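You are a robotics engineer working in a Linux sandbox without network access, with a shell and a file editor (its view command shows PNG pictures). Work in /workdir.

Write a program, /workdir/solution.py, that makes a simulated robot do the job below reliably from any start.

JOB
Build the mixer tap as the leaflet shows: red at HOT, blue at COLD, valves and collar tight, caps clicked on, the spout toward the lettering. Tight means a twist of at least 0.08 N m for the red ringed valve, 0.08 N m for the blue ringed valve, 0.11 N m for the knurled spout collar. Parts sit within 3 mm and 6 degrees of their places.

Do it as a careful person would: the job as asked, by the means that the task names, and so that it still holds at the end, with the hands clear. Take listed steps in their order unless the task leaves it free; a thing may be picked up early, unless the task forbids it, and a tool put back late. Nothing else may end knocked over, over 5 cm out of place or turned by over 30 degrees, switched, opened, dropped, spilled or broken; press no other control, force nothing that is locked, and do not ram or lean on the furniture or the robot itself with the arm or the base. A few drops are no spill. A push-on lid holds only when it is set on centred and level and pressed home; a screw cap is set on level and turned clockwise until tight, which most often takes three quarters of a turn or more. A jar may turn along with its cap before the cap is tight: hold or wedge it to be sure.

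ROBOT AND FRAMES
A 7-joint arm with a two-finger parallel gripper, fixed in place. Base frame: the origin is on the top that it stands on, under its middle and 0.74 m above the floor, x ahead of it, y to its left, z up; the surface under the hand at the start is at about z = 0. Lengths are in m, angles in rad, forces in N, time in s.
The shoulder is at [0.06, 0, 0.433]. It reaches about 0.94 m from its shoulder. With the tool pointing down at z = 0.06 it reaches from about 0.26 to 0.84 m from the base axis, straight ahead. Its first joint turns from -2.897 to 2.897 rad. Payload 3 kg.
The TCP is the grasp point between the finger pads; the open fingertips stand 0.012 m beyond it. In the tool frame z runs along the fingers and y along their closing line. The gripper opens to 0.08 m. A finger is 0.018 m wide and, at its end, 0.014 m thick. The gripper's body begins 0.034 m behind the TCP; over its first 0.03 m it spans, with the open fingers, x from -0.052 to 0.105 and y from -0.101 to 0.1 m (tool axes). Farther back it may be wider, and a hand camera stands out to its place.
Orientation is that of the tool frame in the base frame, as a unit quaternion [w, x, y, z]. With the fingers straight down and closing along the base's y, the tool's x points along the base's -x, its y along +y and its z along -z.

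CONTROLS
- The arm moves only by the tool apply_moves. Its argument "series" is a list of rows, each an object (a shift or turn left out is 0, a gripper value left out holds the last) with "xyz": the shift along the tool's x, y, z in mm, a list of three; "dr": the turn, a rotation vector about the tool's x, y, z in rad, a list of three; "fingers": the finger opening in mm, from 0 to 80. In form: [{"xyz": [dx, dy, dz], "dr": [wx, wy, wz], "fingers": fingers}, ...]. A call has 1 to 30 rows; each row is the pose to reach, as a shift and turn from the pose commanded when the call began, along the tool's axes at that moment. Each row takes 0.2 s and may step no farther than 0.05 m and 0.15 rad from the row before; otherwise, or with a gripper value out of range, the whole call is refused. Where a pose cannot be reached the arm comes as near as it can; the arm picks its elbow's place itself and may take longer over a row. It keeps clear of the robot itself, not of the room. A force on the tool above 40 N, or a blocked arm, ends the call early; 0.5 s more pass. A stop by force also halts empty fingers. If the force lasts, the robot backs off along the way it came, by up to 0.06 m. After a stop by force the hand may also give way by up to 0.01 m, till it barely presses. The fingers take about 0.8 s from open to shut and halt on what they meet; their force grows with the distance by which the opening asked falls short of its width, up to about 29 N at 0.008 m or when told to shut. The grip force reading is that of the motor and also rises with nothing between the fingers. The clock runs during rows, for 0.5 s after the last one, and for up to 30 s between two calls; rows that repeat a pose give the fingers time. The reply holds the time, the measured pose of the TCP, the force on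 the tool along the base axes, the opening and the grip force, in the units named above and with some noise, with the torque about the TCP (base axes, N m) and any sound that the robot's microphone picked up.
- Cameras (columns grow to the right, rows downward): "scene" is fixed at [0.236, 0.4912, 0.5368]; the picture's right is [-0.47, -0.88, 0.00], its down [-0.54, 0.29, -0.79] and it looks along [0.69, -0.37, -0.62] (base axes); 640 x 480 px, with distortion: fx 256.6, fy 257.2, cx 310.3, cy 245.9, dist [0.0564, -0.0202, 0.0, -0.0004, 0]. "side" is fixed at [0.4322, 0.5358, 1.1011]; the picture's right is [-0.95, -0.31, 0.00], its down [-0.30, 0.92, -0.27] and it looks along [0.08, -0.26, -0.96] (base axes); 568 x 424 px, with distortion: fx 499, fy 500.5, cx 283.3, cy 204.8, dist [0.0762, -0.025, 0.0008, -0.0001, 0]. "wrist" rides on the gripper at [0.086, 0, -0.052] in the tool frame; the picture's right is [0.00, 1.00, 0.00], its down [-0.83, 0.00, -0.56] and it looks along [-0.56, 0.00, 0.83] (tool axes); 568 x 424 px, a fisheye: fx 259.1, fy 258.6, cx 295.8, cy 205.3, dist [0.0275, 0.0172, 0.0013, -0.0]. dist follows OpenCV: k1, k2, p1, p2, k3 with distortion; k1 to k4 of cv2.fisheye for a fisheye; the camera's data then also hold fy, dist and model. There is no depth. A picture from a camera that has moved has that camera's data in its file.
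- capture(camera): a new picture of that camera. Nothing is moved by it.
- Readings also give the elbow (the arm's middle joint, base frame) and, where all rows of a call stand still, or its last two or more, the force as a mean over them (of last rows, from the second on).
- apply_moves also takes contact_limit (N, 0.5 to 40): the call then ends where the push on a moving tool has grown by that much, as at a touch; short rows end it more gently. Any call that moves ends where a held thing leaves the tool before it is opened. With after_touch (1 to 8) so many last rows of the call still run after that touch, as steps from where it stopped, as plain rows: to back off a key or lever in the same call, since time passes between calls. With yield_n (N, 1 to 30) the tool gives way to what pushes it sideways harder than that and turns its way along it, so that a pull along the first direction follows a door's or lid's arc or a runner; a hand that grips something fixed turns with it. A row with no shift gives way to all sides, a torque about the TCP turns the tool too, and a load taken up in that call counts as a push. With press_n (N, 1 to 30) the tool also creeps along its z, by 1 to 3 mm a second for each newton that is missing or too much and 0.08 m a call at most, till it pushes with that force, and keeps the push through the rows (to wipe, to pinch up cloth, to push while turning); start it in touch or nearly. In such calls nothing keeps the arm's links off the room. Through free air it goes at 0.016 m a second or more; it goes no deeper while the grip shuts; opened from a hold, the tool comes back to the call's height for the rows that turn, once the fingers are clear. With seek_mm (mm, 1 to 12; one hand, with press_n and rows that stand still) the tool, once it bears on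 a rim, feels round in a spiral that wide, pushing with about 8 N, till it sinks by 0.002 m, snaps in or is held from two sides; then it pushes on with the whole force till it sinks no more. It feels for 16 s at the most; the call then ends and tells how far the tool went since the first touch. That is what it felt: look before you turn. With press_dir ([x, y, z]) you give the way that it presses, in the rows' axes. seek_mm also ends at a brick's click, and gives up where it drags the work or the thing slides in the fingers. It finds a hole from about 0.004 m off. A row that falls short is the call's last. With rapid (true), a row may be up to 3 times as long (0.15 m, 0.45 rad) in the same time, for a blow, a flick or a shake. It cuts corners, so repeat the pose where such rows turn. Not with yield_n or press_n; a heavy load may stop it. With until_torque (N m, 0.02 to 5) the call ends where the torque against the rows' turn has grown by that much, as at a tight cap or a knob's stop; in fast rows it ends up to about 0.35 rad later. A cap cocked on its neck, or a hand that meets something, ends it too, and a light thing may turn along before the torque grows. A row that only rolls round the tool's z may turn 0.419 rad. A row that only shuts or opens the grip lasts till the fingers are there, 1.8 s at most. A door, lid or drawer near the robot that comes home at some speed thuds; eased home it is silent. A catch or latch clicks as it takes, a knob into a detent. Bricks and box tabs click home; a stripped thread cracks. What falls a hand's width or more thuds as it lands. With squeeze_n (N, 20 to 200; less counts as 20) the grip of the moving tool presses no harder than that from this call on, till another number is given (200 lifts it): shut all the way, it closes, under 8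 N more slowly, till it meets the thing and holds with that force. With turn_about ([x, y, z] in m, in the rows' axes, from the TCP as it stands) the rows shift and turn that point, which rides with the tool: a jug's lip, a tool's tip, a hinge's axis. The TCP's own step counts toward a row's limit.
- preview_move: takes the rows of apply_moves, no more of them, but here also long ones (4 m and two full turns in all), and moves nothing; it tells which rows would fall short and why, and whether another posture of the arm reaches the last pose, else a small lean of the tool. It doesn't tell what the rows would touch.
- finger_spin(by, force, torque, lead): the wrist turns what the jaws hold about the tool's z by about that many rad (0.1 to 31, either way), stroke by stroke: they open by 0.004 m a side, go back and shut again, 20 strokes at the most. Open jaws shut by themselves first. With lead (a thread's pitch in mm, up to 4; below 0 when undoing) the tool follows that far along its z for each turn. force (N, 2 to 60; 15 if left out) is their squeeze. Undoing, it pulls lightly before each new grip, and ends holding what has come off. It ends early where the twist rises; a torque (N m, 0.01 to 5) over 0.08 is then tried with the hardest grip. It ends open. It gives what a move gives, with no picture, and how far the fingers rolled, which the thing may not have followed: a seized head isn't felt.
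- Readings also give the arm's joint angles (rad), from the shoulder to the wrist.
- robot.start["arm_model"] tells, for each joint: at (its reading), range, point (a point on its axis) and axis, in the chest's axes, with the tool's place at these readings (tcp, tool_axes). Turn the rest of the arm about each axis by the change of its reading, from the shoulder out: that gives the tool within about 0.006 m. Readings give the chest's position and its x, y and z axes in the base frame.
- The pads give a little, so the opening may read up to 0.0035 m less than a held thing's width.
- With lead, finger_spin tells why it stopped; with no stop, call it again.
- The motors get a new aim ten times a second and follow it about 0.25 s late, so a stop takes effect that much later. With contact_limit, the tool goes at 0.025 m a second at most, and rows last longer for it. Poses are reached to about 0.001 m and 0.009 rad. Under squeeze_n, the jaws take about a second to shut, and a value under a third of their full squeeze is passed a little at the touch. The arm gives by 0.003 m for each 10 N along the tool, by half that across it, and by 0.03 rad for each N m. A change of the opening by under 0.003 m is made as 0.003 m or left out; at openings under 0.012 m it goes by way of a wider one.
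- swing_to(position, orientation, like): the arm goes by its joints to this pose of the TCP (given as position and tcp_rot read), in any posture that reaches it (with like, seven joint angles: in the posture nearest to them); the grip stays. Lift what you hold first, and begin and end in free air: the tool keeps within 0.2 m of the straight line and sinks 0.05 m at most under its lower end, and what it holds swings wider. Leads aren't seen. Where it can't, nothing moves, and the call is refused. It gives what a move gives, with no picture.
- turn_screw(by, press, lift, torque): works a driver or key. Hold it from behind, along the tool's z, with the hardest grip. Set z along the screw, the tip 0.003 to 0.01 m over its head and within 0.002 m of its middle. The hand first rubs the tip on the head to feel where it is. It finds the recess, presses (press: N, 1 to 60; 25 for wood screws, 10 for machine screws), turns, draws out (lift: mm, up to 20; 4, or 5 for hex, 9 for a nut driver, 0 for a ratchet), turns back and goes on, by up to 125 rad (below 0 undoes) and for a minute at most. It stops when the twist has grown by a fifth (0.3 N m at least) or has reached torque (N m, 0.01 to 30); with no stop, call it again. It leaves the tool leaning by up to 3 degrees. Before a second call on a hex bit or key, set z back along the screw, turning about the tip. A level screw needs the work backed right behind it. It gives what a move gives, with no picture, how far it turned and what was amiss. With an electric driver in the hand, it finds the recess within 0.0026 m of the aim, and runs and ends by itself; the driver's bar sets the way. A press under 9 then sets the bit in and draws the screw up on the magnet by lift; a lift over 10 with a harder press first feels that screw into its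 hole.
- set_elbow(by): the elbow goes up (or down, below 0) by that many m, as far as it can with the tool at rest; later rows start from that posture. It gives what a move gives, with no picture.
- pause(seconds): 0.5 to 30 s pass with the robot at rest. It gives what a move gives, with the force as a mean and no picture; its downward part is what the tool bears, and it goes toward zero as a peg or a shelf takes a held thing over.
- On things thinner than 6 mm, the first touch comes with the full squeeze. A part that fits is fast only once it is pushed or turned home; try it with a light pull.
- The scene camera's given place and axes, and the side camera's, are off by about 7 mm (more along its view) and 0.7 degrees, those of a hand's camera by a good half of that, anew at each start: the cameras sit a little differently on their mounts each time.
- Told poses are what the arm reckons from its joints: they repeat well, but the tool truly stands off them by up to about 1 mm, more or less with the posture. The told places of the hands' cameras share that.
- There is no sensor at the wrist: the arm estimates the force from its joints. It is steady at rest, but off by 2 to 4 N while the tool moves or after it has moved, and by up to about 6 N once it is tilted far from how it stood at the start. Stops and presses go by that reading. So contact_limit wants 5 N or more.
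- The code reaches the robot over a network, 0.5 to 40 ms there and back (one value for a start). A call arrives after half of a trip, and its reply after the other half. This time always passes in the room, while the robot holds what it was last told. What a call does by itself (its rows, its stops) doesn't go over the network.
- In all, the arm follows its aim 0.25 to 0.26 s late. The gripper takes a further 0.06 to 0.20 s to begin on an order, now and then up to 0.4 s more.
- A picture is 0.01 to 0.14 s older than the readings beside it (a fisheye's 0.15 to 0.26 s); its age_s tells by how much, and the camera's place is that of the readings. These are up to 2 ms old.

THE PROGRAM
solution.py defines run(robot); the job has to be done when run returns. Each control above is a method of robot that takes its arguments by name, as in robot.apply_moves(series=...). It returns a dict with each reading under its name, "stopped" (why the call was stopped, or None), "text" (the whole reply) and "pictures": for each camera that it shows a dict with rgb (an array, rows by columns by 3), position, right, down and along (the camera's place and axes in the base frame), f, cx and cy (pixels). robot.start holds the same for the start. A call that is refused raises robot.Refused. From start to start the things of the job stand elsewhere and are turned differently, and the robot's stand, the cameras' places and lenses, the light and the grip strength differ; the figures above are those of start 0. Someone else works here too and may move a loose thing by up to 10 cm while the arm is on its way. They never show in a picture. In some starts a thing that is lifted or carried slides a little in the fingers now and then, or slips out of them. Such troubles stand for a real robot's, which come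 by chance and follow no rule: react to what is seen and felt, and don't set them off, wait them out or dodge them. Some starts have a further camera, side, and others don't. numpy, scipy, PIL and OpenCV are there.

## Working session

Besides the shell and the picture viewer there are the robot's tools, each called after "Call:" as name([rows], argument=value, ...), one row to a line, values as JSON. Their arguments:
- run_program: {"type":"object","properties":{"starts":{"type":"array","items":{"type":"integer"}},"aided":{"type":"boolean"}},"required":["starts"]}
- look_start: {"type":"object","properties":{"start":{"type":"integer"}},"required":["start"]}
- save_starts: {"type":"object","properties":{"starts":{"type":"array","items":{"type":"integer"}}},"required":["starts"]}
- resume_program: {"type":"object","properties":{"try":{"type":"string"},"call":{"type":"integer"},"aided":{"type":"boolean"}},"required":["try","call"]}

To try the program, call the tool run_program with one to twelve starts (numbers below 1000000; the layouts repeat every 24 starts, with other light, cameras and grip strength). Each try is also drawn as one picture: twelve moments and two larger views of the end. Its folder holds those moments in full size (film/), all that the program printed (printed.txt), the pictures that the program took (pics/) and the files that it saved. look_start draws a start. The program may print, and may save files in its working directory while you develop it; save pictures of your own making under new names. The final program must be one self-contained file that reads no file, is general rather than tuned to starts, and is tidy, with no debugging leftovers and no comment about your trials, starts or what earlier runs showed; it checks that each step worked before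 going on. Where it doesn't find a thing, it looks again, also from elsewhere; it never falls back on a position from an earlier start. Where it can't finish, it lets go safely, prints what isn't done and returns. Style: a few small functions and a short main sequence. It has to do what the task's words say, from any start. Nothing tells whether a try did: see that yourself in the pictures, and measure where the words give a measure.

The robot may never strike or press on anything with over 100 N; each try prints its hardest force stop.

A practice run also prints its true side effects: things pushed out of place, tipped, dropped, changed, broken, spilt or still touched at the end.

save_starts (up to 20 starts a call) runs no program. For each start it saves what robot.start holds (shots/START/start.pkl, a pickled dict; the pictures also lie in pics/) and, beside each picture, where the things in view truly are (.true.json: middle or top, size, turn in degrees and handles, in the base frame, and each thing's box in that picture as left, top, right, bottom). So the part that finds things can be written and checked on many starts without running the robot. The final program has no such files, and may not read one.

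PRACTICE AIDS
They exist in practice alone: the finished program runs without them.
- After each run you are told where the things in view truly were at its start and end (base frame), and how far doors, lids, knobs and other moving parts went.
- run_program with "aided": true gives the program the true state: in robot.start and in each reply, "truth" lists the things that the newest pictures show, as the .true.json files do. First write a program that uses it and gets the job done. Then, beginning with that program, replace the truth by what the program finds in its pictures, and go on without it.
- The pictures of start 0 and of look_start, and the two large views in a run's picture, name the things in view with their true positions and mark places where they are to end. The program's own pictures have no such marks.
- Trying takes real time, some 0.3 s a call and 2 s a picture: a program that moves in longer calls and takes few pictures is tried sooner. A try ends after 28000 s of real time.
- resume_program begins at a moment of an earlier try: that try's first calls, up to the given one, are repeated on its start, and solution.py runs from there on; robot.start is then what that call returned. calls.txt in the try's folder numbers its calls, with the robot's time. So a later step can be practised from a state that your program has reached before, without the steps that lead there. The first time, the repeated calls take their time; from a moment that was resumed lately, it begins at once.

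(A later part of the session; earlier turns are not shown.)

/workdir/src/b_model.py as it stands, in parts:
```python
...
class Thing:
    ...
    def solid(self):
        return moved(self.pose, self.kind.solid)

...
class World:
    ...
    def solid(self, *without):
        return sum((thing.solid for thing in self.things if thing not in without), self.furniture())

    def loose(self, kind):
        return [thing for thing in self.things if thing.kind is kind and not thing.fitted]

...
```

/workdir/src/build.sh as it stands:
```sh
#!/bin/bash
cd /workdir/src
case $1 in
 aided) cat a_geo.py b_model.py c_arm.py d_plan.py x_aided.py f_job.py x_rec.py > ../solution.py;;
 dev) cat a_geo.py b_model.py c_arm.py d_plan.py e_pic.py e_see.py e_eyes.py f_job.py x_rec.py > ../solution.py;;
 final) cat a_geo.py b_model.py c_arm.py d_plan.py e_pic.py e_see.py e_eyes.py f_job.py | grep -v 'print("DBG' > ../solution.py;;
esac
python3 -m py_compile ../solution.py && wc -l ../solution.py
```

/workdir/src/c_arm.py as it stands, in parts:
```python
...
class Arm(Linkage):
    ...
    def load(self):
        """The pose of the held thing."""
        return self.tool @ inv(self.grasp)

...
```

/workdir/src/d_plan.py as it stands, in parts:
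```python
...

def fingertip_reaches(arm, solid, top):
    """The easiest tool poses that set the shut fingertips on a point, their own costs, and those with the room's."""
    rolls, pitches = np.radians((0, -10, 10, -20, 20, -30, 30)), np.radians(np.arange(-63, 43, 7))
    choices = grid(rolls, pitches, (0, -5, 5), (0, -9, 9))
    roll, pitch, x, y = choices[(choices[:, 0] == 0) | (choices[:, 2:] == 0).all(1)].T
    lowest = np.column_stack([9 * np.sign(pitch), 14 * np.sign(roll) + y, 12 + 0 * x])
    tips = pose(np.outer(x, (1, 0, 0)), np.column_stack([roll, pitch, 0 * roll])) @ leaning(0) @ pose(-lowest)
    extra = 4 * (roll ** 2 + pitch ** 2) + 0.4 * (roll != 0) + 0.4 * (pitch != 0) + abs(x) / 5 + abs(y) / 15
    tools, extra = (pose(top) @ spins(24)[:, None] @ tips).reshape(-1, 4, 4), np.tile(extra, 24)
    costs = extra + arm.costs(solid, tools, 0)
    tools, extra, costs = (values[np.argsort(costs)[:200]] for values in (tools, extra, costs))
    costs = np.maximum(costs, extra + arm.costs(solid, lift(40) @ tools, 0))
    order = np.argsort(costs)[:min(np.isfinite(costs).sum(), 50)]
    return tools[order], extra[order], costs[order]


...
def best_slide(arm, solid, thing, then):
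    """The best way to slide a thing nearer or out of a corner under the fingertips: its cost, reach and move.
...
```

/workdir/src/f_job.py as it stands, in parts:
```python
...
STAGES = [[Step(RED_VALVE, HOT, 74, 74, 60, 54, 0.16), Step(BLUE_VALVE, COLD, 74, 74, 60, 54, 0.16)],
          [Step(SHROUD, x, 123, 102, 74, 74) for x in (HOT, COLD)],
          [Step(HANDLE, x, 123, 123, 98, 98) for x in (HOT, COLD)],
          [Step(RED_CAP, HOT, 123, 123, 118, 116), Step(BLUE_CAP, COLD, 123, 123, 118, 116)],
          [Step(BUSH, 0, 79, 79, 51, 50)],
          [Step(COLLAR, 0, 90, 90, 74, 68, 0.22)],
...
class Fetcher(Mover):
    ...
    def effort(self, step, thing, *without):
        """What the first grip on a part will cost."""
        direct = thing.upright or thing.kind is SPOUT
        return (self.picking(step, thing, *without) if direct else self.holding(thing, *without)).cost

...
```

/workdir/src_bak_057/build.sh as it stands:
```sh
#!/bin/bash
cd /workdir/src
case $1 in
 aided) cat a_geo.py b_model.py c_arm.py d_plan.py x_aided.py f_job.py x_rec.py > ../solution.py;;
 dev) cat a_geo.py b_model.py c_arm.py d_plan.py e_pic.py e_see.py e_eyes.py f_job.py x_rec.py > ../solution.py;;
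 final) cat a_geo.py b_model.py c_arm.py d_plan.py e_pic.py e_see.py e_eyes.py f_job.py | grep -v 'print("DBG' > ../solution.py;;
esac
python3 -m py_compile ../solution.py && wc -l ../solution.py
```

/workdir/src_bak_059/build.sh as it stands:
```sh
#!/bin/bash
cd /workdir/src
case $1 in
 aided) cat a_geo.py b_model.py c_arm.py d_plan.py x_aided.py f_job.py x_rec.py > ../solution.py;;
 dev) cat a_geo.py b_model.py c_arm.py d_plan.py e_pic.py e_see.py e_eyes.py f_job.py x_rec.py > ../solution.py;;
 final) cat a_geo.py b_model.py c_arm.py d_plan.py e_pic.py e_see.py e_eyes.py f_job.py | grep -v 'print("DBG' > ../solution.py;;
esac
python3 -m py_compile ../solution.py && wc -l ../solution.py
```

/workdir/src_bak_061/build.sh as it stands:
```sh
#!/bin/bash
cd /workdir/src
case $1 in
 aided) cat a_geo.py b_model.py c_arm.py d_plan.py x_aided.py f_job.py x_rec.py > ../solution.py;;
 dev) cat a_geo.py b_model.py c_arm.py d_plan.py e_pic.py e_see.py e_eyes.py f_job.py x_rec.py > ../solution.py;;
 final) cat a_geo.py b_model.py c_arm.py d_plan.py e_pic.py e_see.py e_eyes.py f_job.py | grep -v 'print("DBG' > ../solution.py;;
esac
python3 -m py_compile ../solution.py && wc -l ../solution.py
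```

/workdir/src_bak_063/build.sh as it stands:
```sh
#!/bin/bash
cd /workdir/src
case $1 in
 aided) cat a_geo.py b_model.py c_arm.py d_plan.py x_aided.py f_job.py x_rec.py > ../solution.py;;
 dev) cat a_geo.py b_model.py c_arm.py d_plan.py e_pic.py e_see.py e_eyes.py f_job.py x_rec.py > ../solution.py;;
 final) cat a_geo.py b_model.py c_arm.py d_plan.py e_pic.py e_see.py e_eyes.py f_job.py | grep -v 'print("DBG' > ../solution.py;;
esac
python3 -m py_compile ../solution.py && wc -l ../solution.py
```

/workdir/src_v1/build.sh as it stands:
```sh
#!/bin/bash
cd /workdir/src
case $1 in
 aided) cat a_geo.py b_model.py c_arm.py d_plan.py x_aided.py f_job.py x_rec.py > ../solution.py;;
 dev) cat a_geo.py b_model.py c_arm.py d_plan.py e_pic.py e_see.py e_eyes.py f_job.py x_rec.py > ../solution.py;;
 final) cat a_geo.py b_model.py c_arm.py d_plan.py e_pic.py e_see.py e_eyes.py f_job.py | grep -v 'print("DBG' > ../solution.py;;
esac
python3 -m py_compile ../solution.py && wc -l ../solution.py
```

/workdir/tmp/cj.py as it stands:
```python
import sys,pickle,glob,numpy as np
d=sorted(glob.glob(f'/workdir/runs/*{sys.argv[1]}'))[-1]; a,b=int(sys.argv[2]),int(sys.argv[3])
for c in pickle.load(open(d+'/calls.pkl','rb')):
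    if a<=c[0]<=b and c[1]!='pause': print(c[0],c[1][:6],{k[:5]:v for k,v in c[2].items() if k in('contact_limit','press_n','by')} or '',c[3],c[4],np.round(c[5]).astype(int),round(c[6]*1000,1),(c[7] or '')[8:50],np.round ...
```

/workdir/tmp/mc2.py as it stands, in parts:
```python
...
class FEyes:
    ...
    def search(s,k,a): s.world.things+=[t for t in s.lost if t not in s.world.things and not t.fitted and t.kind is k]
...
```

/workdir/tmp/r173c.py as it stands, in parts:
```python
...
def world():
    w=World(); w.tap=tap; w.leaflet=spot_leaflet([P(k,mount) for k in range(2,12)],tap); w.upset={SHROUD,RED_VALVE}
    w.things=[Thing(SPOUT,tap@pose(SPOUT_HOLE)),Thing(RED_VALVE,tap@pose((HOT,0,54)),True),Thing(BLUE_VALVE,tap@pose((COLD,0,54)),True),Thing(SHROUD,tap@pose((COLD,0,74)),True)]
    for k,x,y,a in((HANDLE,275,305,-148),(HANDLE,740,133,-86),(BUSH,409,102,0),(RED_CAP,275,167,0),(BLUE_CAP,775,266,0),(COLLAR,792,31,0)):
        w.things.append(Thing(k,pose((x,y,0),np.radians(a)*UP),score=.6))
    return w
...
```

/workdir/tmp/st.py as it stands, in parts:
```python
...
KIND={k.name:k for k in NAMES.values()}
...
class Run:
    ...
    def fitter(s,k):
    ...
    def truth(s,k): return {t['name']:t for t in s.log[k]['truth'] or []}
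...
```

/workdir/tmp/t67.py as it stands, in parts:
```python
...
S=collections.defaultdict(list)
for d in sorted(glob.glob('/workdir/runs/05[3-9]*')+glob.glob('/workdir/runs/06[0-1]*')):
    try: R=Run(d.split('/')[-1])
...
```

View /workdir/runs/066_start236/film.png

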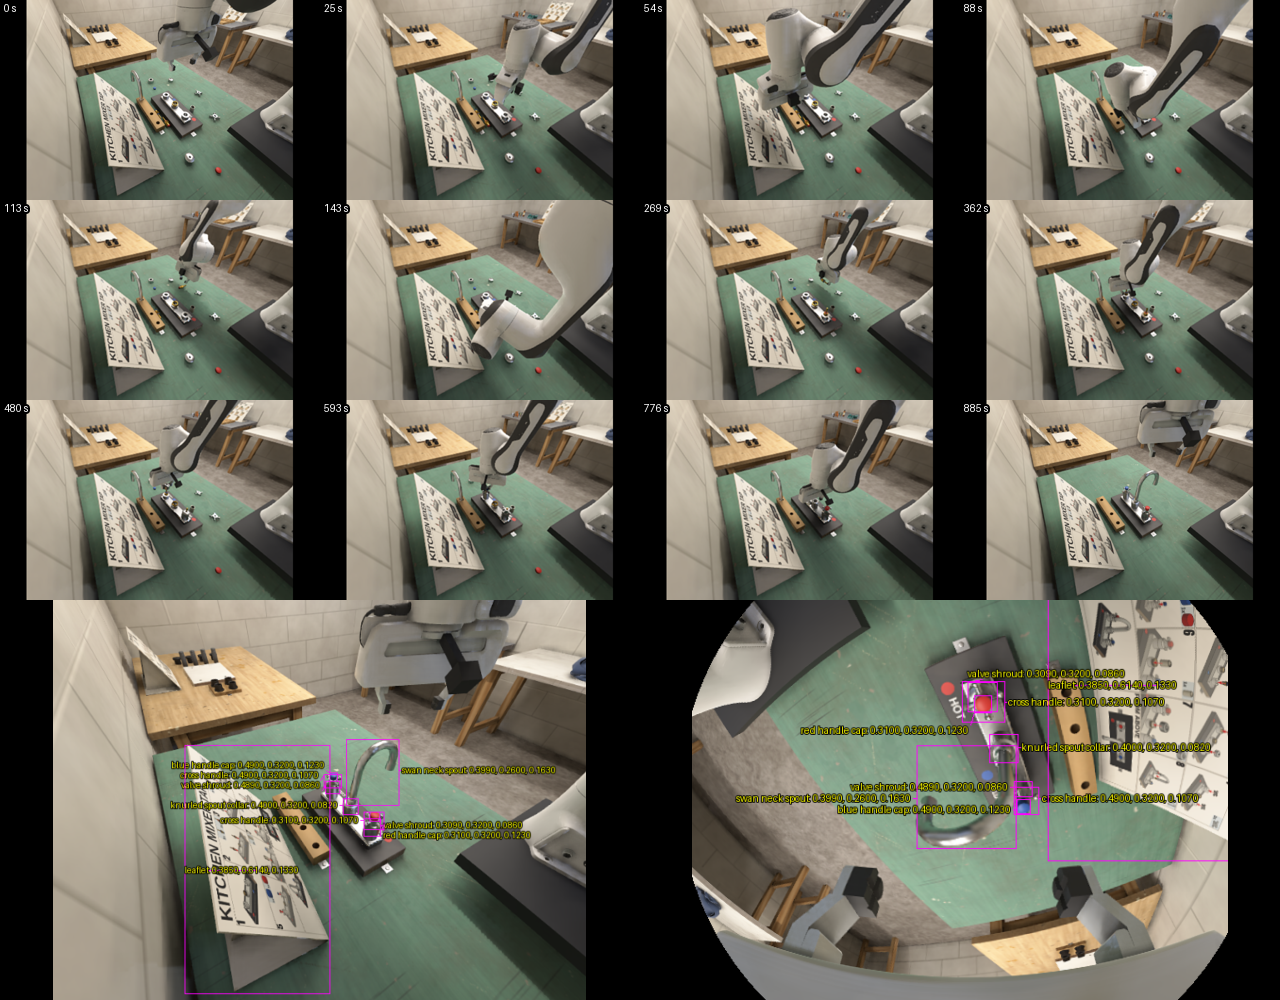

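```bash
cd /workdir; ls tmp/*.png | head -40 | tr '\n' ' '
```

```text
tmp/a.png tmp/b.png tmp/lay.png tmp/sc0.png tmp/sc1.png tmp/sc2.png tmp/sc3.png 
```

```bash
cd /workdir
cp -r src src_bak_066; src/build.sh dev
```

```text
2194 ../solution.py
```

Call:
run_program(starts=[242,243,244,245,246,247,248,249,250,253,275,276], aided=true)

```text
start 242: the program ran to its end; ended at 918 s after 473 calls; force stops 0; side effects: none; picture: runs/067_start242/film.png
truly, at the start (base frame, m): valve shroud middle [0.468, 0.34, 0.012], turned 32.0 degrees; cross handle middle [0.839, 0.177, 0.009], turned 109.0 degrees; valve shroud middle [0.331, -0.104, 0.012], turned 106.0 degrees; cross handle middle [0.354, 0.216, 0.009], turned 94.0 degrees; spout bush middle [0.639, 0.379, 0.02], turned -57.0 degrees; swan neck spout middle [0.558, -0.086, 0.106], turned -45.0 degrees; red ringed valve middle [0.705, -0.039, 0.011], turned 94.0 degrees; red handle cap middle [0.778, 0.4, 0.007], turned 37.0 degrees; blue ringed valve middle [0.622, 0.05, 0.011], turned -40.0 degrees; blue handle cap middle [0.485, -0.023, 0.007], turned 147.0 degrees; knurled spout collar middle [0.356, -0.009, 0.014], turned 111.0 degrees
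truly, at the end (base frame, m): valve shroud middle [0.679, 0.227, 0.086], turned 32.0 degrees; cross handle middle [0.679, 0.227, 0.107], turned 46.0 degrees; valve shroud middle [0.552, 0.099, 0.086], turned 136.0 degrees; cross handle middle [0.552, 0.099, 0.107], turned 43.0 degrees; spout bush middle [0.615, 0.163, 0.07], turned -57.0 degrees; swan neck spout middle [0.573, 0.206, 0.163], turned -136.0 degrees; red ringed valve middle [0.679, 0.226, 0.089], turned 15.0 degrees; red handle cap middle [0.679, 0.226, 0.123], turned 22.0 degrees; blue ringed valve middle [0.552, 0.099, 0.089], turned 46.0 degrees; blue handle cap middle [0.552, 0.099, 0.123], turned 162.0 degrees; knurled spout collar middle [0.615, 0.163, 0.082], turned 126.0 degrees
The tap is built. | cpu 91

start 243: the program ran to its end; ended at 957 s after 488 calls; force stops 0; side effects: none; picture: runs/067_start243/film.png
truly, at the start (base frame, m): valve shroud middle [0.758, -0.303, 0.012], turned 28.0 degrees; cross handle middle [0.796, -0.166, 0.009], turned -180.0 degrees; valve shroud middle [0.09, -0.317, 0.012], turned -116.0 degrees; cross handle middle [0.221, -0.255, 0.009], turned -111.0 degrees; spout bush middle [0.616, -0.102, 0.02], turned -88.0 degrees; swan neck spout middle [0.234, -0.405, 0.106], turned -90.0 degrees; red ringed valve middle [0.545, -0.377, 0.011], turned 37.0 degrees; red handle cap middle [0.577, -0.147, 0.007], turned 140.0 degrees; blue ringed valve middle [0.416, -0.446, 0.011], turned 87.0 degrees; blue handle cap middle [0.221, -0.324, 0.007], turned 103.0 degrees; knurled spout collar middle [0.124, -0.215, 0.014], turned -28.0 degrees
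truly, at the end (base frame, m): valve shroud middle [0.54, -0.271, 0.086], turned -47.0 degrees; cross handle middle [0.539, -0.27, 0.107], turned -179.0 degrees; valve shroud middle [0.36, -0.271, 0.086], turned -87.0 degrees; cross handle middle [0.36, -0.27, 0.107], turned -91.0 degrees; spout bush middle [0.45, -0.271, 0.07], turned -103.0 degrees; swan neck spout middle [0.45, -0.21, 0.163], turned 180.0 degrees; red ringed valve middle [0.54, -0.27, 0.089], turned 138.0 degrees; red handle cap middle [0.54, -0.27, 0.123], turned 141.0 degrees; blue ringed valve middle [0.36, -0.27, 0.089], turned -136.0 degrees; blue handle cap middle [0.36, -0.27, 0.123], turned 163.0 degrees; knurled spout collar middle [0.45, -0.27, 0.082], turned 18.0 degrees
Trying again: there is no free way for the hand
The tap is built. | cpu 84

start 244: the program ran to its end; ended at 1018 s after 529 calls; force stops 0; side effects: none; picture: runs/067_start244/film.png
truly, at the start (base frame, m): valve shroud middle [0.404, 0.18, 0.012], turned -82.0 degrees; cross handle middle [0.489, 0.085, 0.009], turned -51.0 degrees; valve shroud middle [0.696, 0.094, 0.012], turned -75.0 degrees; cross handle middle [0.658, 0.005, 0.009], turned -176.0 degrees; spout bush middle [0.269, 0.252, 0.02], turned -36.0 degrees; swan neck spout middle [0.816, 0.355, 0.106], turned 90.0 degrees; red ringed valve middle [0.52, 0.407, 0.011], turned 117.0 degrees; red handle cap middle [0.366, 0.365, 0.007], turned -136.0 degrees; blue ringed valve middle [0.698, 0.402, 0.011], turned -115.0 degrees; blue handle cap middle [0.847, 0.185, 0.007], turned 124.0 degrees; knurled spout collar middle [0.825, 0.002, 0.014], turned 76.0 degrees; leaflet middle [0.515, 0.547, 0.133], turned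 -1.0 degrees
truly, at the end (base frame, m): valve shroud middle [0.51, 0.22, 0.086], turned -82.0 degrees; cross handle middle [0.51, 0.22, 0.107], turned -91.0 degrees; valve shroud middle [0.69, 0.22, 0.086], turned -61.0 degrees; cross handle middle [0.69, 0.22, 0.107], turned -180.0 degrees; spout bush middle [0.6, 0.22, 0.07], turned -80.0 degrees; swan neck spout middle [0.6, 0.16, 0.163], turned 0.0 degrees; red ringed valve middle [0.51, 0.22, 0.089], turned 6.0 degrees; red handle cap middle [0.51, 0.22, 0.123], turned -166.0 degrees; blue ringed valve middle [0.69, 0.22, 0.089], turned -150.0 degrees; blue handle cap middle [0.69, 0.22, 0.123], turned 109.0 degrees; knurled spout collar middle [0.6, 0.22, 0.082], turned 61.0 degrees
Trying again: the fingers did not get round the handle
The tap is built. | cpu 105

start 245: the program ran to its end; ended at 864 s after 454 calls; force stops 0; side effects: none; picture: runs/067_start245/film.png
truly, at the start (base frame, m): valve shroud middle [0.456, 0.039, 0.012], turned -152.0 degrees; cross handle middle [0.275, 0.305, 0.009], turned -148.0 degrees; valve shroud middle [0.544, 0.061, 0.012], turned -57.0 degrees; cross handle middle [0.74, 0.133, 0.009], turned -86.0 degrees; spout bush middle [0.409, 0.102, 0.02], turned -21.0 degrees; swan neck spout middle [0.716, 0.355, 0.106], turned 90.0 degrees; red ringed valve middle [0.465, 0.399, 0.011], turned 93.0 degrees; red handle cap middle [0.275, 0.167, 0.007], turned -114.0 degrees; blue ringed valve middle [0.531, 0.31, 0.011], turned -90.0 degrees; blue handle cap middle [0.775, 0.266, 0.007], turned 148.0 degrees; knurled spout collar middle [0.792, 0.031, 0.014], turned -42.0 degrees
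truly, at the end (base frame, m): valve shroud middle [0.41, 0.22, 0.086], turned -137.0 degrees; cross handle middle [0.41, 0.22, 0.107], turned -180.0 degrees; valve shroud middle [0.59, 0.22, 0.086], turned -58.0 degrees; cross handle middle [0.59, 0.22, 0.107], turned -91.0 degrees; spout bush middle [0.5, 0.22, 0.07], turned -7.0 degrees; swan neck spout middle [0.501, 0.16, 0.163], turned 1.0 degrees; red ringed valve middle [0.41, 0.22, 0.089], turned 5.0 degrees; red handle cap middle [0.41, 0.22, 0.123], turned -129.0 degrees; blue ringed valve middle [0.59, 0.22, 0.089], turned -133.0 degrees; blue handle cap middle [0.59, 0.22, 0.123], turned 118.0 degrees; knurled spout collar middle [0.5, 0.22, 0.082], turned -72.0 degrees
The tap is built. | cpu 73

start 246: the program ran to its end; ended at 971 s after 467 calls; force stops 0; side effects: none; picture: runs/067_start246/film.png
truly, at the start (base frame, m): valve shroud middle [0.405, 0.422, 0.012], turned -67.0 degrees; cross handle middle [0.728, 0.254, 0.009], turned -144.0 degrees; valve shroud middle [0.288, -0.028, 0.012], turned 125.0 degrees; cross handle middle [0.353, 0.221, 0.009], turned 129.0 degrees; spout bush middle [0.786, 0.437, 0.02], turned -52.0 degrees; swan neck spout middle [0.452, -0.121, 0.106], turned -45.0 degrees; red ringed valve middle [0.646, 0.116, 0.011], turned 81.0 degrees; red handle cap middle [0.762, 0.37, 0.007], turned -35.0 degrees; blue ringed valve middle [0.545, 0.037, 0.011], turned -63.0 degrees; blue handle cap middle [0.378, -0.072, 0.007], turned 106.0 degrees; knurled spout collar middle [0.299, -0.187, 0.014], turned -61.0 degrees; leaflet middle [0.789, -0.073, 0.133], turned -137.0 degrees
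truly, at the end (base frame, m): valve shroud middle [0.573, 0.191, 0.086], turned -126.0 degrees; cross handle middle [0.573, 0.191, 0.107], turned -134.0 degrees; valve shroud middle [0.445, 0.064, 0.086], turned 140.0 degrees; cross handle middle [0.445, 0.064, 0.107], turned 46.0 degrees; spout bush middle [0.509, 0.127, 0.071], turned 112.0 degrees; swan neck spout middle [0.468, 0.171, 0.163], turned -136.0 degrees; red ringed valve middle [0.573, 0.191, 0.089], turned -121.0 degrees; red handle cap middle [0.573, 0.191, 0.123], turned -20.0 degrees; blue ringed valve middle [0.445, 0.064, 0.089], turned -89.0 degrees; blue handle cap middle [0.445, 0.064, 0.123], turned 151.0 degrees; knurled spout collar middle [0.509, 0.127, 0.082], turned -31.0 degrees
The tap is built. | cpu 109

start 247: the program ran to its end; ended at 886 s after 451 calls; force stops 0; side effects: none; picture: runs/067_start247/film.png
truly, at the start (base frame, m): valve shroud middle [0.776, 0.122, 0.012], turned 138.0 degrees; cross handle middle [0.577, 0.389, 0.009], turned 174.0 degrees; valve shroud middle [0.396, -0.196, 0.012], turned 7.0 degrees; cross handle middle [0.522, 0.291, 0.009], turned 74.0 degrees; spout bush middle [0.827, 0.328, 0.02], turned -136.0 degrees; swan neck spout middle [0.522, -0.121, 0.106], turned -45.0 degrees; red ringed valve middle [0.704, 0.06, 0.051], turned -135.0 degrees; red handle cap middle [0.841, 0.286, 0.007], turned -146.0 degrees; blue ringed valve middle [0.7, -0.013, 0.011], turned 117.0 degrees; blue handle cap middle [0.362, 0.029, 0.007], turned -126.0 degrees; knurled spout collar middle [0.328, 0.099, 0.014], turned -161.0 degrees
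truly, at the end (base frame, m): valve shroud middle [0.644, 0.192, 0.086], turned 123.0 degrees; cross handle middle [0.644, 0.191, 0.107], turned -133.0 degrees; valve shroud middle [0.516, 0.063, 0.086], turned 96.0 degrees; cross handle middle [0.517, 0.064, 0.107], turned 45.0 degrees; spout bush middle [0.58, 0.127, 0.071], turned 105.0 degrees; swan neck spout middle [0.536, 0.17, 0.162], turned -134.0 degrees; red ringed valve middle [0.643, 0.191, 0.089], turned -105.0 degrees; red handle cap middle [0.643, 0.191, 0.123], turned 168.0 degrees; blue ringed valve middle [0.516, 0.064, 0.089], turned -90.0 degrees; blue handle cap middle [0.516, 0.064, 0.123], turned -112.0 degrees; knurled spout collar middle [0.58, 0.127, 0.082], turned -158.0 degrees
The tap is built. | cpu 78

start 248: the program ran to its end; ended at 925 s after 500 calls; force stops 0; side effects: none; picture: runs/067_start248/film.png
truly, at the start (base frame, m): valve shroud middle [0.11, 0.45, 0.012], turned 42.0 degrees; cross handle middle [0.189, 0.141, 0.009], turned -91.0 degrees; valve shroud middle [0.734, 0.361, 0.012], turned -5.0 degrees; cross handle middle [0.499, 0.175, 0.009], turned 81.0 degrees; spout bush middle [0.403, 0.158, 0.02], turned 150.0 degrees; swan neck spout middle [0.616, 0.455, 0.106], turned 90.0 degrees; red ringed valve middle [0.39, 0.512, 0.011], turned 111.0 degrees; red handle cap middle [0.145, 0.286, 0.007], turned 101.0 degrees; blue ringed valve middle [0.442, 0.516, 0.011], turned -56.0 degrees; blue handle cap middle [0.661, 0.389, 0.007], turned -42.0 degrees; knurled spout collar middle [0.657, 0.302, 0.014], turned 27.0 degrees; leaflet middle [0.331, 0.653, 0.133], turned -4.0 degrees
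truly, at the end (base frame, m): valve shroud middle [0.31, 0.32, 0.086], turned 27.0 degrees; cross handle middle [0.31, 0.32, 0.107], turned -88.0 degrees; valve shroud middle [0.489, 0.32, 0.086], turned 86.0 degrees; cross handle middle [0.49, 0.32, 0.107], turned 89.0 degrees; spout bush middle [0.4, 0.32, 0.07], turned 136.0 degrees; swan neck spout middle [0.399, 0.26, 0.163], turned 0.0 degrees; red ringed valve middle [0.31, 0.32, 0.089], turned 16.0 degrees; red handle cap middle [0.31, 0.32, 0.123], turned 102.0 degrees; blue ringed valve middle [0.49, 0.32, 0.089], turned -105.0 degrees; blue handle cap middle [0.49, 0.32, 0.123], turned -73.0 degrees; knurled spout collar middle [0.4, 0.32, 0.082], turned 42.0 degrees
The tap is built. | cpu 79

start 249: the program ran to its end; ended at 960 s after 510 calls; force stops 0; side effects: none; picture: runs/067_start249/film.png
truly, at the start (base frame, m): valve shroud middle [0.813, 0.085, 0.012], turned -178.0 degrees; cross handle middle [0.432, 0.345, 0.009], turned -116.0 degrees; valve shroud middle [0.462, 0.208, 0.012], turned -86.0 degrees; cross handle middle [0.345, 0.051, 0.009], turned 52.0 degrees; spout bush middle [0.631, 0.313, 0.02], turned -161.0 degrees; swan neck spout middle [0.522, -0.121, 0.106], turned -45.0 degrees; red ringed valve middle [0.755, 0.035, 0.011], turned -74.0 degrees; red handle cap middle [0.756, 0.241, 0.007], turned 173.0 degrees; blue ringed valve middle [0.691, -0.032, 0.011], turned 109.0 degrees; blue handle cap middle [0.405, 0.006, 0.007], turned -71.0 degrees; knurled spout collar middle [0.43, -0.076, 0.014], turned 36.0 degrees
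truly, at the end (base frame, m): valve shroud middle [0.644, 0.191, 0.086], turned -118.0 degrees; cross handle middle [0.644, 0.191, 0.107], turned -136.0 degrees; valve shroud middle [0.516, 0.064, 0.086], turned -116.0 degrees; cross handle middle [0.516, 0.063, 0.107], turned 42.0 degrees; spout bush middle [0.58, 0.127, 0.07], turned 154.0 degrees; swan neck spout middle [0.536, 0.169, 0.163], turned -134.0 degrees; red ringed valve middle [0.643, 0.191, 0.089], turned -136.0 degrees; red handle cap middle [0.643, 0.191, 0.123], turned -156.0 degrees; blue ringed valve middle [0.516, 0.064, 0.089], turned 30.0 degrees; blue handle cap middle [0.516, 0.064, 0.123], turned -72.0 degrees; knurled spout collar middle [0.58, 0.127, 0.082], turned 96.0 degrees
Trying again: the blue valve is not where it was
The tap is built. | cpu 98

start 250: the program ran to its end; ended at 2831 s after 1309 calls; force stops 0; side effects: spout collar on the floor; picture: runs/067_start250/film.png
truly, at the start (base frame, m): valve shroud middle [0.241, 0.072, 0.012], turned 129.0 degrees; cross handle middle [0.359, 0.125, 0.009], turned -63.0 degrees; valve shroud middle [0.833, 0.002, 0.012], turned 47.0 degrees; cross handle middle [0.646, -0.019, 0.009], turned -143.0 degrees; spout bush middle [0.503, -0.015, 0.02], turned 148.0 degrees; swan neck spout middle [0.816, 0.255, 0.106], turned 90.0 degrees; red ringed valve middle [0.615, 0.307, 0.011], turned 55.0 degrees; red handle cap middle [0.29, 0.213, 0.007], turned 149.0 degrees; blue ringed valve middle [0.63, 0.255, 0.051], turned 0.0 degrees; blue handle cap middle [0.851, 0.147, 0.007], turned -161.0 degrees; knurled spout collar middle [0.857, 0.2, 0.014], turned -7.0 degrees
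truly, at the end (base frame, m): valve shroud middle [0.51, 0.119, 0.086], turned 129.0 degrees; cross handle middle [0.51, 0.12, 0.107], turned -91.0 degrees; valve shroud middle [0.69, 0.12, 0.086], turned 122.0 degrees; cross handle middle [0.69, 0.12, 0.107], turned -92.0 degrees; spout bush middle [0.6, 0.12, 0.07], turned 149.0 degrees; swan neck spout middle [0.816, 0.255, 0.106], turned 90.0 degrees; red ringed valve middle [0.51, 0.12, 0.089], turned 5.0 degrees; red handle cap middle [0.51, 0.12, 0.123], turned 119.0 degrees; blue ringed valve middle [0.69, 0.12, 0.089], turned -29.0 degrees; blue handle cap middle [0.69, 0.12, 0.123], turned 155.0 degrees; knurled spout collar middle [-0.273, 0.181, -0.719], turned 147.0 degrees; leaflet middle [0.47, 0.45, 0.133], turned -1.0 degrees
Trying again: the collar is nowhere to be seen
Trying again: the collar is nowhere to be seen
Trying again: the collar is nowhere to be seen
Stopped: the collar is nowhere to be seen. Not done: collar, spout | cpu 652

start 253: the program ran to its end; ended at 986 s after 499 calls; force stops 0; side effects: none; picture: runs/067_start253/film.png
truly, at the start (base frame, m): valve shroud middle [0.424, 0.313, 0.012], turned -42.0 degrees; cross handle middle [0.712, 0.217, 0.009], turned 8.0 degrees; valve shroud middle [0.361, 0.14, 0.012], turned 141.0 degrees; cross handle middle [0.261, 0.073, 0.009], turned -9.0 degrees; spout bush middle [0.628, 0.293, 0.02], turned 74.0 degrees; swan neck spout middle [0.452, -0.192, 0.106], turned -45.0 degrees; red ringed valve middle [0.657, -0.083, 0.011], turned -149.0 degrees; red handle cap middle [0.698, 0.042, 0.007], turned -179.0 degrees; blue ringed valve middle [0.602, -0.122, 0.011], turned 111.0 degrees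; blue handle cap middle [0.38, -0.154, 0.007], turned -165.0 degrees; knurled spout collar middle [0.278, -0.139, 0.014], turned 61.0 degrees
truly, at the end (base frame, m): valve shroud middle [0.573, 0.121, 0.086], turned -88.0 degrees; cross handle middle [0.572, 0.12, 0.107], turned -45.0 degrees; valve shroud middle [0.446, -0.007, 0.086], turned 141.0 degrees; cross handle middle [0.445, -0.007, 0.107], turned -47.0 degrees; spout bush middle [0.51, 0.056, 0.071], turned 75.0 degrees; swan neck spout middle [0.466, 0.1, 0.162], turned -135.0 degrees; red ringed valve middle [0.573, 0.12, 0.089], turned -29.0 degrees; red handle cap middle [0.573, 0.12, 0.123], turned -135.0 degrees; blue ringed valve middle [0.445, -0.007, 0.089], turned -91.0 degrees; blue handle cap middle [0.445, -0.007, 0.123], turned -135.0 degrees; knurled spout collar middle [0.509, 0.057, 0.082], turned 91.0 degrees
Trying again: the blue valve is not where it was
The tap is built. | cpu 104

start 275: the program ran to its end; ended at 915 s after 495 calls; force stops 0; side effects: none; picture: runs/067_start275/film.png
truly, at the start (base frame, m): valve shroud middle [0.16, 0.534, 0.012], turned 166.0 degrees; cross handle middle [0.343, 0.631, 0.009], turned 57.0 degrees; valve shroud middle [0.163, 0.376, 0.012], turned -138.0 degrees; cross handle middle [0.186, 0.102, 0.009], turned 134.0 degrees; spout bush middle [0.276, 0.749, 0.02], turned 54.0 degrees; swan neck spout middle [0.455, 0.084, 0.106], turned 0.0 degrees; red ringed valve middle [0.507, 0.331, 0.011], turned -150.0 degrees; red handle cap middle [0.303, 0.531, 0.007], turned 13.0 degrees; blue ringed valve middle [0.501, 0.292, 0.011], turned -159.0 degrees; blue handle cap middle [0.3, 0.069, 0.007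], turned -29.0 degrees; knurled spout collar middle [0.245, -0.033, 0.014], turned 137.0 degrees
truly, at the end (base frame, m): valve shroud middle [0.32, 0.39, 0.086], turned 150.0 degrees; cross handle middle [0.32, 0.39, 0.107], turned 90.0 degrees; valve shroud middle [0.321, 0.21, 0.086], turned -123.0 degrees; cross handle middle [0.321, 0.21, 0.107], turned 179.0 degrees; spout bush middle [0.321, 0.3, 0.071], turned 87.0 degrees; swan neck spout middle [0.26, 0.3, 0.163], turned -90.0 degrees; red ringed valve middle [0.32, 0.39, 0.089], turned 0.0 degrees; red handle cap middle [0.32, 0.39, 0.123], turned 13.0 degrees; blue ringed valve middle [0.32, 0.21, 0.089], turned 165.0 degrees; blue handle cap middle [0.32, 0.21, 0.123], turned 1.0 degrees; knurled spout collar middle [0.32, 0.3, 0.082], turned -163.0 degrees
The tap is built. | cpu 75

start 276: the program ran to its end; ended at 897 s after 466 calls; force stops 0; side effects: none; picture: runs/067_start276/film.png
truly, at the start (base frame, m): valve shroud middle [0.25, 0.021, 0.012], turned -132.0 degrees; cross handle middle [0.236, -0.064, 0.009], turned -167.0 degrees; valve shroud middle [0.704, 0.296, 0.012], turned 167.0 degrees; cross handle middle [0.621, 0.036, 0.009], turned -92.0 degrees; spout bush middle [0.248, 0.274, 0.02], turned 164.0 degrees; swan neck spout middle [0.566, 0.305, 0.106], turned 90.0 degrees; red ringed valve middle [0.355, 0.262, 0.011], turned 112.0 degrees; red handle cap middle [0.15, 0.232, 0.007], turned -156.0 degrees; blue ringed valve middle [0.394, 0.261, 0.035], turned 99.0 degrees; blue handle cap middle [0.63, 0.127, 0.007], turned -35.0 degrees; knurled spout collar middle [0.748, 0.091, 0.014], turned -140.0 degrees
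truly, at the end (base frame, m): valve shroud middle [0.26, 0.169, 0.086], turned -73.0 degrees; cross handle middle [0.26, 0.17, 0.107], turned -90.0 degrees; valve shroud middle [0.44, 0.169, 0.086], turned -133.0 degrees; cross handle middle [0.441, 0.17, 0.107], turned -90.0 degrees; spout bush middle [0.35, 0.171, 0.071], turned 150.0 degrees; swan neck spout middle [0.349, 0.109, 0.162], turned 0.0 degrees; red ringed valve middle [0.26, 0.17, 0.089], turned -15.0 degrees; red handle cap middle [0.26, 0.17, 0.123], turned 173.0 degrees; blue ringed valve middle [0.44, 0.17, 0.089], turned 46.0 degrees; blue handle cap middle [0.44, 0.17, 0.123], turned -19.0 degrees; knurled spout collar middle [0.35, 0.17, 0.082], turned -45.0 degrees
The tap is built. | cpu 77
```

```bash
cd /workdir/tmp; grep -A26 "== collar" ../runs/067_start250/log.txt | head -30 | cut -c1-160; python3 - <<'EOF'
from st import *
R=Run('067_start250'); last=None
for k,l in enumerate(R.log[:120]):
    t=R.truth(k).get('knurled spout collar')
    if t:
        c=np.round(1000*np.array(t['centre'])).tolist()
        if c!=last: print(k,l['call'],l['tag'][1:3],c,t['tilt'],l['state'] and l['state']['held'])
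        last=c
EOF
```

```text
DBG == collar 676.3
[73]DBG found collar 0.71 [857. 200.  16.] 0
DBG plan inf inf
DBG slide plan 5.1
[74]DBG refit collar 0.76 [ 0.1 -0.7  0. ]
DBG slid [   0.9 -100.5   -2.7] [   0. -100.    0.]
[75]DBG gone collar [861. 100.  16.] 0.01
DBG found collar 0.01 [861. 100.  16.] 0
DBG search glance collar
[76]DBG search tour 0
[77][78][79][80]DBG event apply_moves call 417 765.6 thud, thud  [812. 239. 217.]
DBG event pause call 418 766.6 thud, thud, thud  [812. 239. 217.]
[81]DBG elbow 99 51
[82][83][84][85][86]DBG new collar [  16. -219.   21.] 0.27
[87][88]DBG gone collar [  13. -215.   21.] 0.22
DBG found collar 0.22 [  13. -215.   21.] 1
DBG search glance collar
[89]DBG new collar [  16. -201.   21.] 0.32
[90]DBG gone collar [  16. -198.   21.] 0.2
DBG new collar [  13. -209.   21.] 0.33
DBG found collar 0.2 [  16. -198.   21.] 1
[91][92]DBG gone collar [  12. -208.   21.] 0.24
DBG found collar 0.24 [  12. -208.   21.] 1
DBG search tour 1
[93][94][95][96][97][98][99][100][101][102]DBG new collar [269. 429.  21.] 0.35
[103][104]DBG found collar 0.31 [268. 431.  21.] 1
DBG search tops
--
DBG == collar 1000.3
DBG search glance collar
0 2 ['find_tap', 'find_all'] [857.0, 200.0, 14.0] 0 None
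75 400 ['look_at', 'inspect'] [803.0, 62.0, 84.0] 32 None
76 403 ['look_at', 'searches'] [748.0, 85.0, 196.0] 32 None
77 406 ['look_at', '<genexpr>'] [276.0, 300.0, 197.0] 32 None
78 409 ['look_at', '<genexpr>'] [369.0, 46.0, 177.0] 32 None
79 412 ['look_at', '<genexpr>'] [681.0, -73.0, 196.0] 31 None
80 415 ['look_at', '<genexpr>'] [906.0, -70.0, 179.0] 32 None
81 419 ['look_at', '<genexpr>'] [-370.0, -97.0, -699.0] 106 None
82 423 ['look_at', '<genexpr>'] [-273.0, 181.0, -719.0] 90 None
```

```bash
cd /workdir/tmp; python3 cj.py 067_start250 388 403 | cut -c1-170; python3 - <<'EOF'
from st import *
R=Run('067_start250')
cv2.imwrite('a.png',np.hstack([vis.load(R.files[k])['rgb'][60:400,120:460] for k in (74,75,76)])[...,::-1])
st=R.log[74]['state']; print(np.round(st['tool'],2))
EOF
grep -h -B1 "DBG slid " ../runs/05[3-9]*/log.txt ../runs/06*/log.txt | grep -o "refit [a-z ]*" | sort | uniq -c
```

```text
390 apply_ {'conta': 12} 2 [866.1 202.8  51.9] [ 2  2 -1] 0.0  [-0.   1.5  0.5  0.8 -0.2  0.5 -1.5] line<settle
391 apply_ {'conta': 5} 8 [865.7 202.3  41. ] [0 2 0] 0.0 in row 8: the force on the tool changed by [-0.   1.5  0.5  0.8 -0.2  0.5 -1.5] line<slide
392 apply_  1 [866.1 202.4  40.9] [0 2 4] 0.0  [-0.   1.5  0.5  0.8 -0.2  0.5 -1.5] line<rise
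393 apply_ {'conta': 16} 30 [866.2 158.8  42.2] [2 4 6] 0.0  [-0.1  1.5  0.5  0.9 -0.2  0.4 -1.6] line<slide
394 apply_ {'conta': 16} 30 [866.7 113.5  42.2] [2 4 9] 0.0  [-0.2  1.5  0.5  1.  -0.2  0.4 -1.6] line<slide
395 apply_ {'conta': 16} 7 [866.7 102.3  42.6] [2 6 9] 0.0  [-0.2  1.5  0.5  1.  -0.2  0.4 -1.6] line<slide
396 apply_  2 [864.5 100.9  76.1] [ 1  2 -1] 0.0  [-0.2  1.3  0.5  1.1 -0.2  0.4 -1.6] line<rise
397 apply_  13 [825.1 112.6 104.6] [-1  0 -1] 0.0  [-0.1  1.3  0.5  1.  -0.5  1.  -2.4] pass_through<travel
398 apply_  2 [825.2 112.6 104.6] [ 0  1 -2] 80.0  [-0.1  1.3  0.5  1.  -0.5  1.  -2.4] fingers<travel<look_at
401 apply_  8 [769.8 135.2 216.5] [0 1 0] 80.0  [-0.2  0.9  0.5  1.4 -0.5  1.  -2.3] pass_through<travel
[[ 6.000e-02 -9.400e-01  3.300e-01  8.659e+02]
 [-9.300e-01  7.000e-02  3.500e-01  2.035e+02]
 [-3.500e-01 -3.300e-01 -8.700e-01  8.520e+01]
 [ 0.000e+00  0.000e+00  0.000e+00  1.000e+00]]
      6 refit blue cap 
     19 refit blue valve 
      1 refit bush 
     25 refit collar 
      3 refit handle 
     11 refit red cap 
     39 refit red valve 
      2 refit shroud 
      1 refit spout 
```

View /workdir/tmp/a.png

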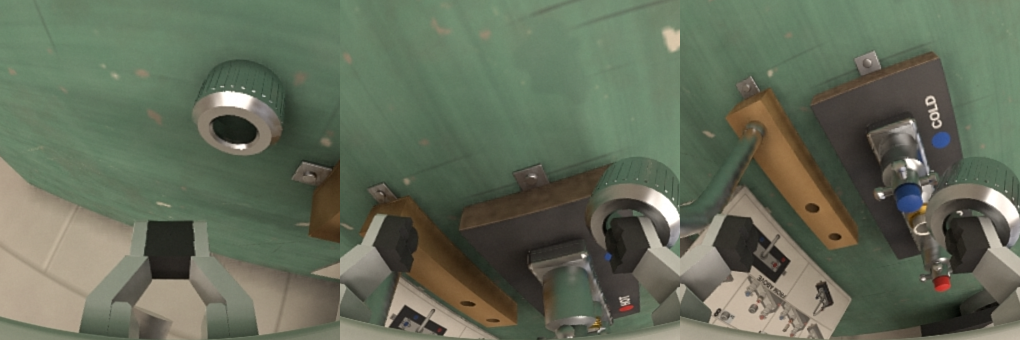

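```bash
cd /workdir/tmp; cat > t70.py <<'EOF'
from st import *
import re
src=open('/workdir/src/d_plan.py').read()
fn=re.search(r'def fingertip_reaches.*?\n\n\n',src,re.S)[0]
keep=vt.fingertip_reaches; g=dict(vt.__dict__); exec(fn.replace('(0, -10, 10, -20, 20, -30, 30)','(0,)'),g); flat=g['fingertip_reaches']
def rp(T): return np.round(np.degrees(np.arcsin(T[2,:2]))).tolist()
for d in sorted(glob.glob('/workdir/runs/05[3-9]*')+glob.glob('/workdir/runs/06[0-15-7]*')):
    try: txt=open(d+'/log.txt').read()
    except: continue
    for m in re.finditer(r'\[(\d+)\]DBG refit (collar|bush|shroud) .*\n(?:.*event.*\n)?DBG slid (.*)',txt):
        R=Run(d.split('/')[-1]); k=int(m[1]); F=R.fitter(k); kind=KIND[m[2]]
        t=min(F.world.loose(kind),key=lambda t:norm(t.middle-F.arm.tool[:3,3])); step=[s for g_ in STAGES for s in g_ if s.kind is kind][0]
        out=[]
        for f in (keep,flat):
            best_slide.__globals__['fingertip_reaches']=f
            c,r,mv=best_slide(F.arm,F.world.solid(t),t,then=lambda s:F.effort(step,s,t))
            out.append((round(float(c),1),r and rp(r.tool)))
        print(d[-12:],m[2],t.rank,round(norm((t.middle-F.arm.shoulder)[:2])),'pitch,roll',rp(F.arm.tool),re.sub(' +',' ',m[3])[:20],out,flush=True)
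EOF
timeout 560 python3 t70.py 2>&1 | grep -v DBG | tail -40
```

```text
057_start154 collar 0 822 pitch,roll [-20.0, -19.0] [ 0.8 -99.3 -4.1] [  [(4.6, [-21.0, -20.0]), (6.0, [-35.0, 0.0])]
059_start178 collar 0 821 pitch,roll [-21.0, -19.0] [ 0.1 0.2 -4.7] [ 0. [(4.5, [-21.0, -20.0]), (5.7, [-35.0, 0.0])]
059_start178 collar 0 821 pitch,roll [-21.0, -20.0] [ 0.8 0.4 -4.4] [ 0. [(4.5, [-21.0, -20.0]), (5.7, [-35.0, 0.0])]
059_start178 collar 0 821 pitch,roll [-20.0, -19.0] [ 0.6 0.1 -4.1] [ 0. [(4.5, [-21.0, -20.0]), (5.7, [-35.0, 0.0])]
059_start178 collar 0 821 pitch,roll [-20.0, -20.0] [ 0.3 0.1 -4.7] [ 0. [(4.5, [-21.0, -20.0]), (5.7, [-35.0, 0.0])]
059_start178 collar 0 822 pitch,roll [-21.0, -20.0] [ 1.2 -0.3 -4.1] [ 0 [(4.5, [-21.0, -20.0]), (5.7, [-35.0, 0.0])]
059_start178 collar 0 822 pitch,roll [-21.0, -20.0] [ 1.3 0.3 -4.2] [ 0. [(4.5, [-21.0, -20.0]), (5.7, [-35.0, 0.0])]
059_start178 collar 0 822 pitch,roll [-21.0, -20.0] [ 0.7 -0.1 -4.3] [ 0 [(4.5, [-21.0, -20.0]), (5.8, [-35.0, 0.0])]
059_start178 collar 0 823 pitch,roll [-21.0, -19.0] [ 0.3 0. -4.7] [ 0.  [(4.5, [-21.0, -20.0]), (5.9, [-35.0, 0.0])]
059_start178 collar 0 823 pitch,roll [-21.0, -19.0] [ 0.4 0. -4.6] [ 0.  [(4.5, [-21.0, -20.0]), (6.1, [-35.0, 0.0])]
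059_start178 collar 0 824 pitch,roll [-20.0, -20.0] [ 0.4 -0.8 -4.6] [ 0 [(4.6, [-21.0, -20.0]), (6.1, [-35.0, 0.0])]
059_start178 collar 0 824 pitch,roll [-21.0, -20.0] [ 1.2 -0.8 -4.4] [ 0 [(4.6, [-21.0, -20.0]), (6.2, [-35.0, 0.0])]
059_start178 collar 0 825 pitch,roll [-21.0, -20.0] [ 0.9 -0.1 -4.4] [ 0 [(4.6, [-21.0, -20.0]), (6.1, [-35.0, 0.0])]
059_start178 collar 0 825 pitch,roll [-21.0, -20.0] [ 0.8 -0.4 -4.2] [ 0 [(4.7, [-21.0, -20.0]), (6.0, [-35.0, 0.0])]
059_start178 collar 0 826 pitch,roll [-21.0, -20.0] [ 0.2 0.6 -4.5] [ 0. [(4.8, [-21.0, -20.0]), (6.0, [-35.0, 0.0])]
059_start178 collar 0 826 pitch,roll [-21.0, -20.0] [ 0.6 0.2 -4.5] [ 0. [(4.7, [-21.0, -20.0]), (6.0, [-35.0, 0.0])]
059_start178 collar 0 827 pitch,roll [-21.0, -20.0] [-0.2 0.5 -4.7] [ 0. [(5.1, [-21.0, -20.0]), (5.8, [-35.0, 0.0])]
059_start178 collar 0 827 pitch,roll [-21.0, -19.0] [ 0.1 -0.4 -4.5] [ 0 [(5.2, [-21.0, -20.0]), (5.9, [-35.0, 0.0])]
059_start178 collar 0 827 pitch,roll [-21.0, -19.0] [ 0.2 0.3 -4.7] [ 0. [(5.3, [-21.0, -20.0]), (5.9, [-35.0, 0.0])]
059_start178 collar 0 828 pitch,roll [-21.0, -20.0] [ 0.3 -0. -4.3] [ 0. [(5.4, [-21.0, -20.0]), (5.8, [-35.0, 0.0])]
059_start178 collar 0 828 pitch,roll [-35.0, 0.0] [-26.6 -65.5 -0.7] [ [(5.6, [-13.0, -30.0]), (5.8, [-35.0, 0.0])]
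065_start226 collar 0 821 pitch,roll [-21.0, -20.0] [ 1.7 -99.8 -2.2] [  [(4.5, [-21.0, -20.0]), (5.8, [-35.0, 0.0])]
067_start250 collar 0 822 pitch,roll [-21.0, -19.0] [ 0.9 -100.5 -2.7] [ [(4.6, [-21.0, -20.0]), (6.0, [-35.0, 0.0])]
```

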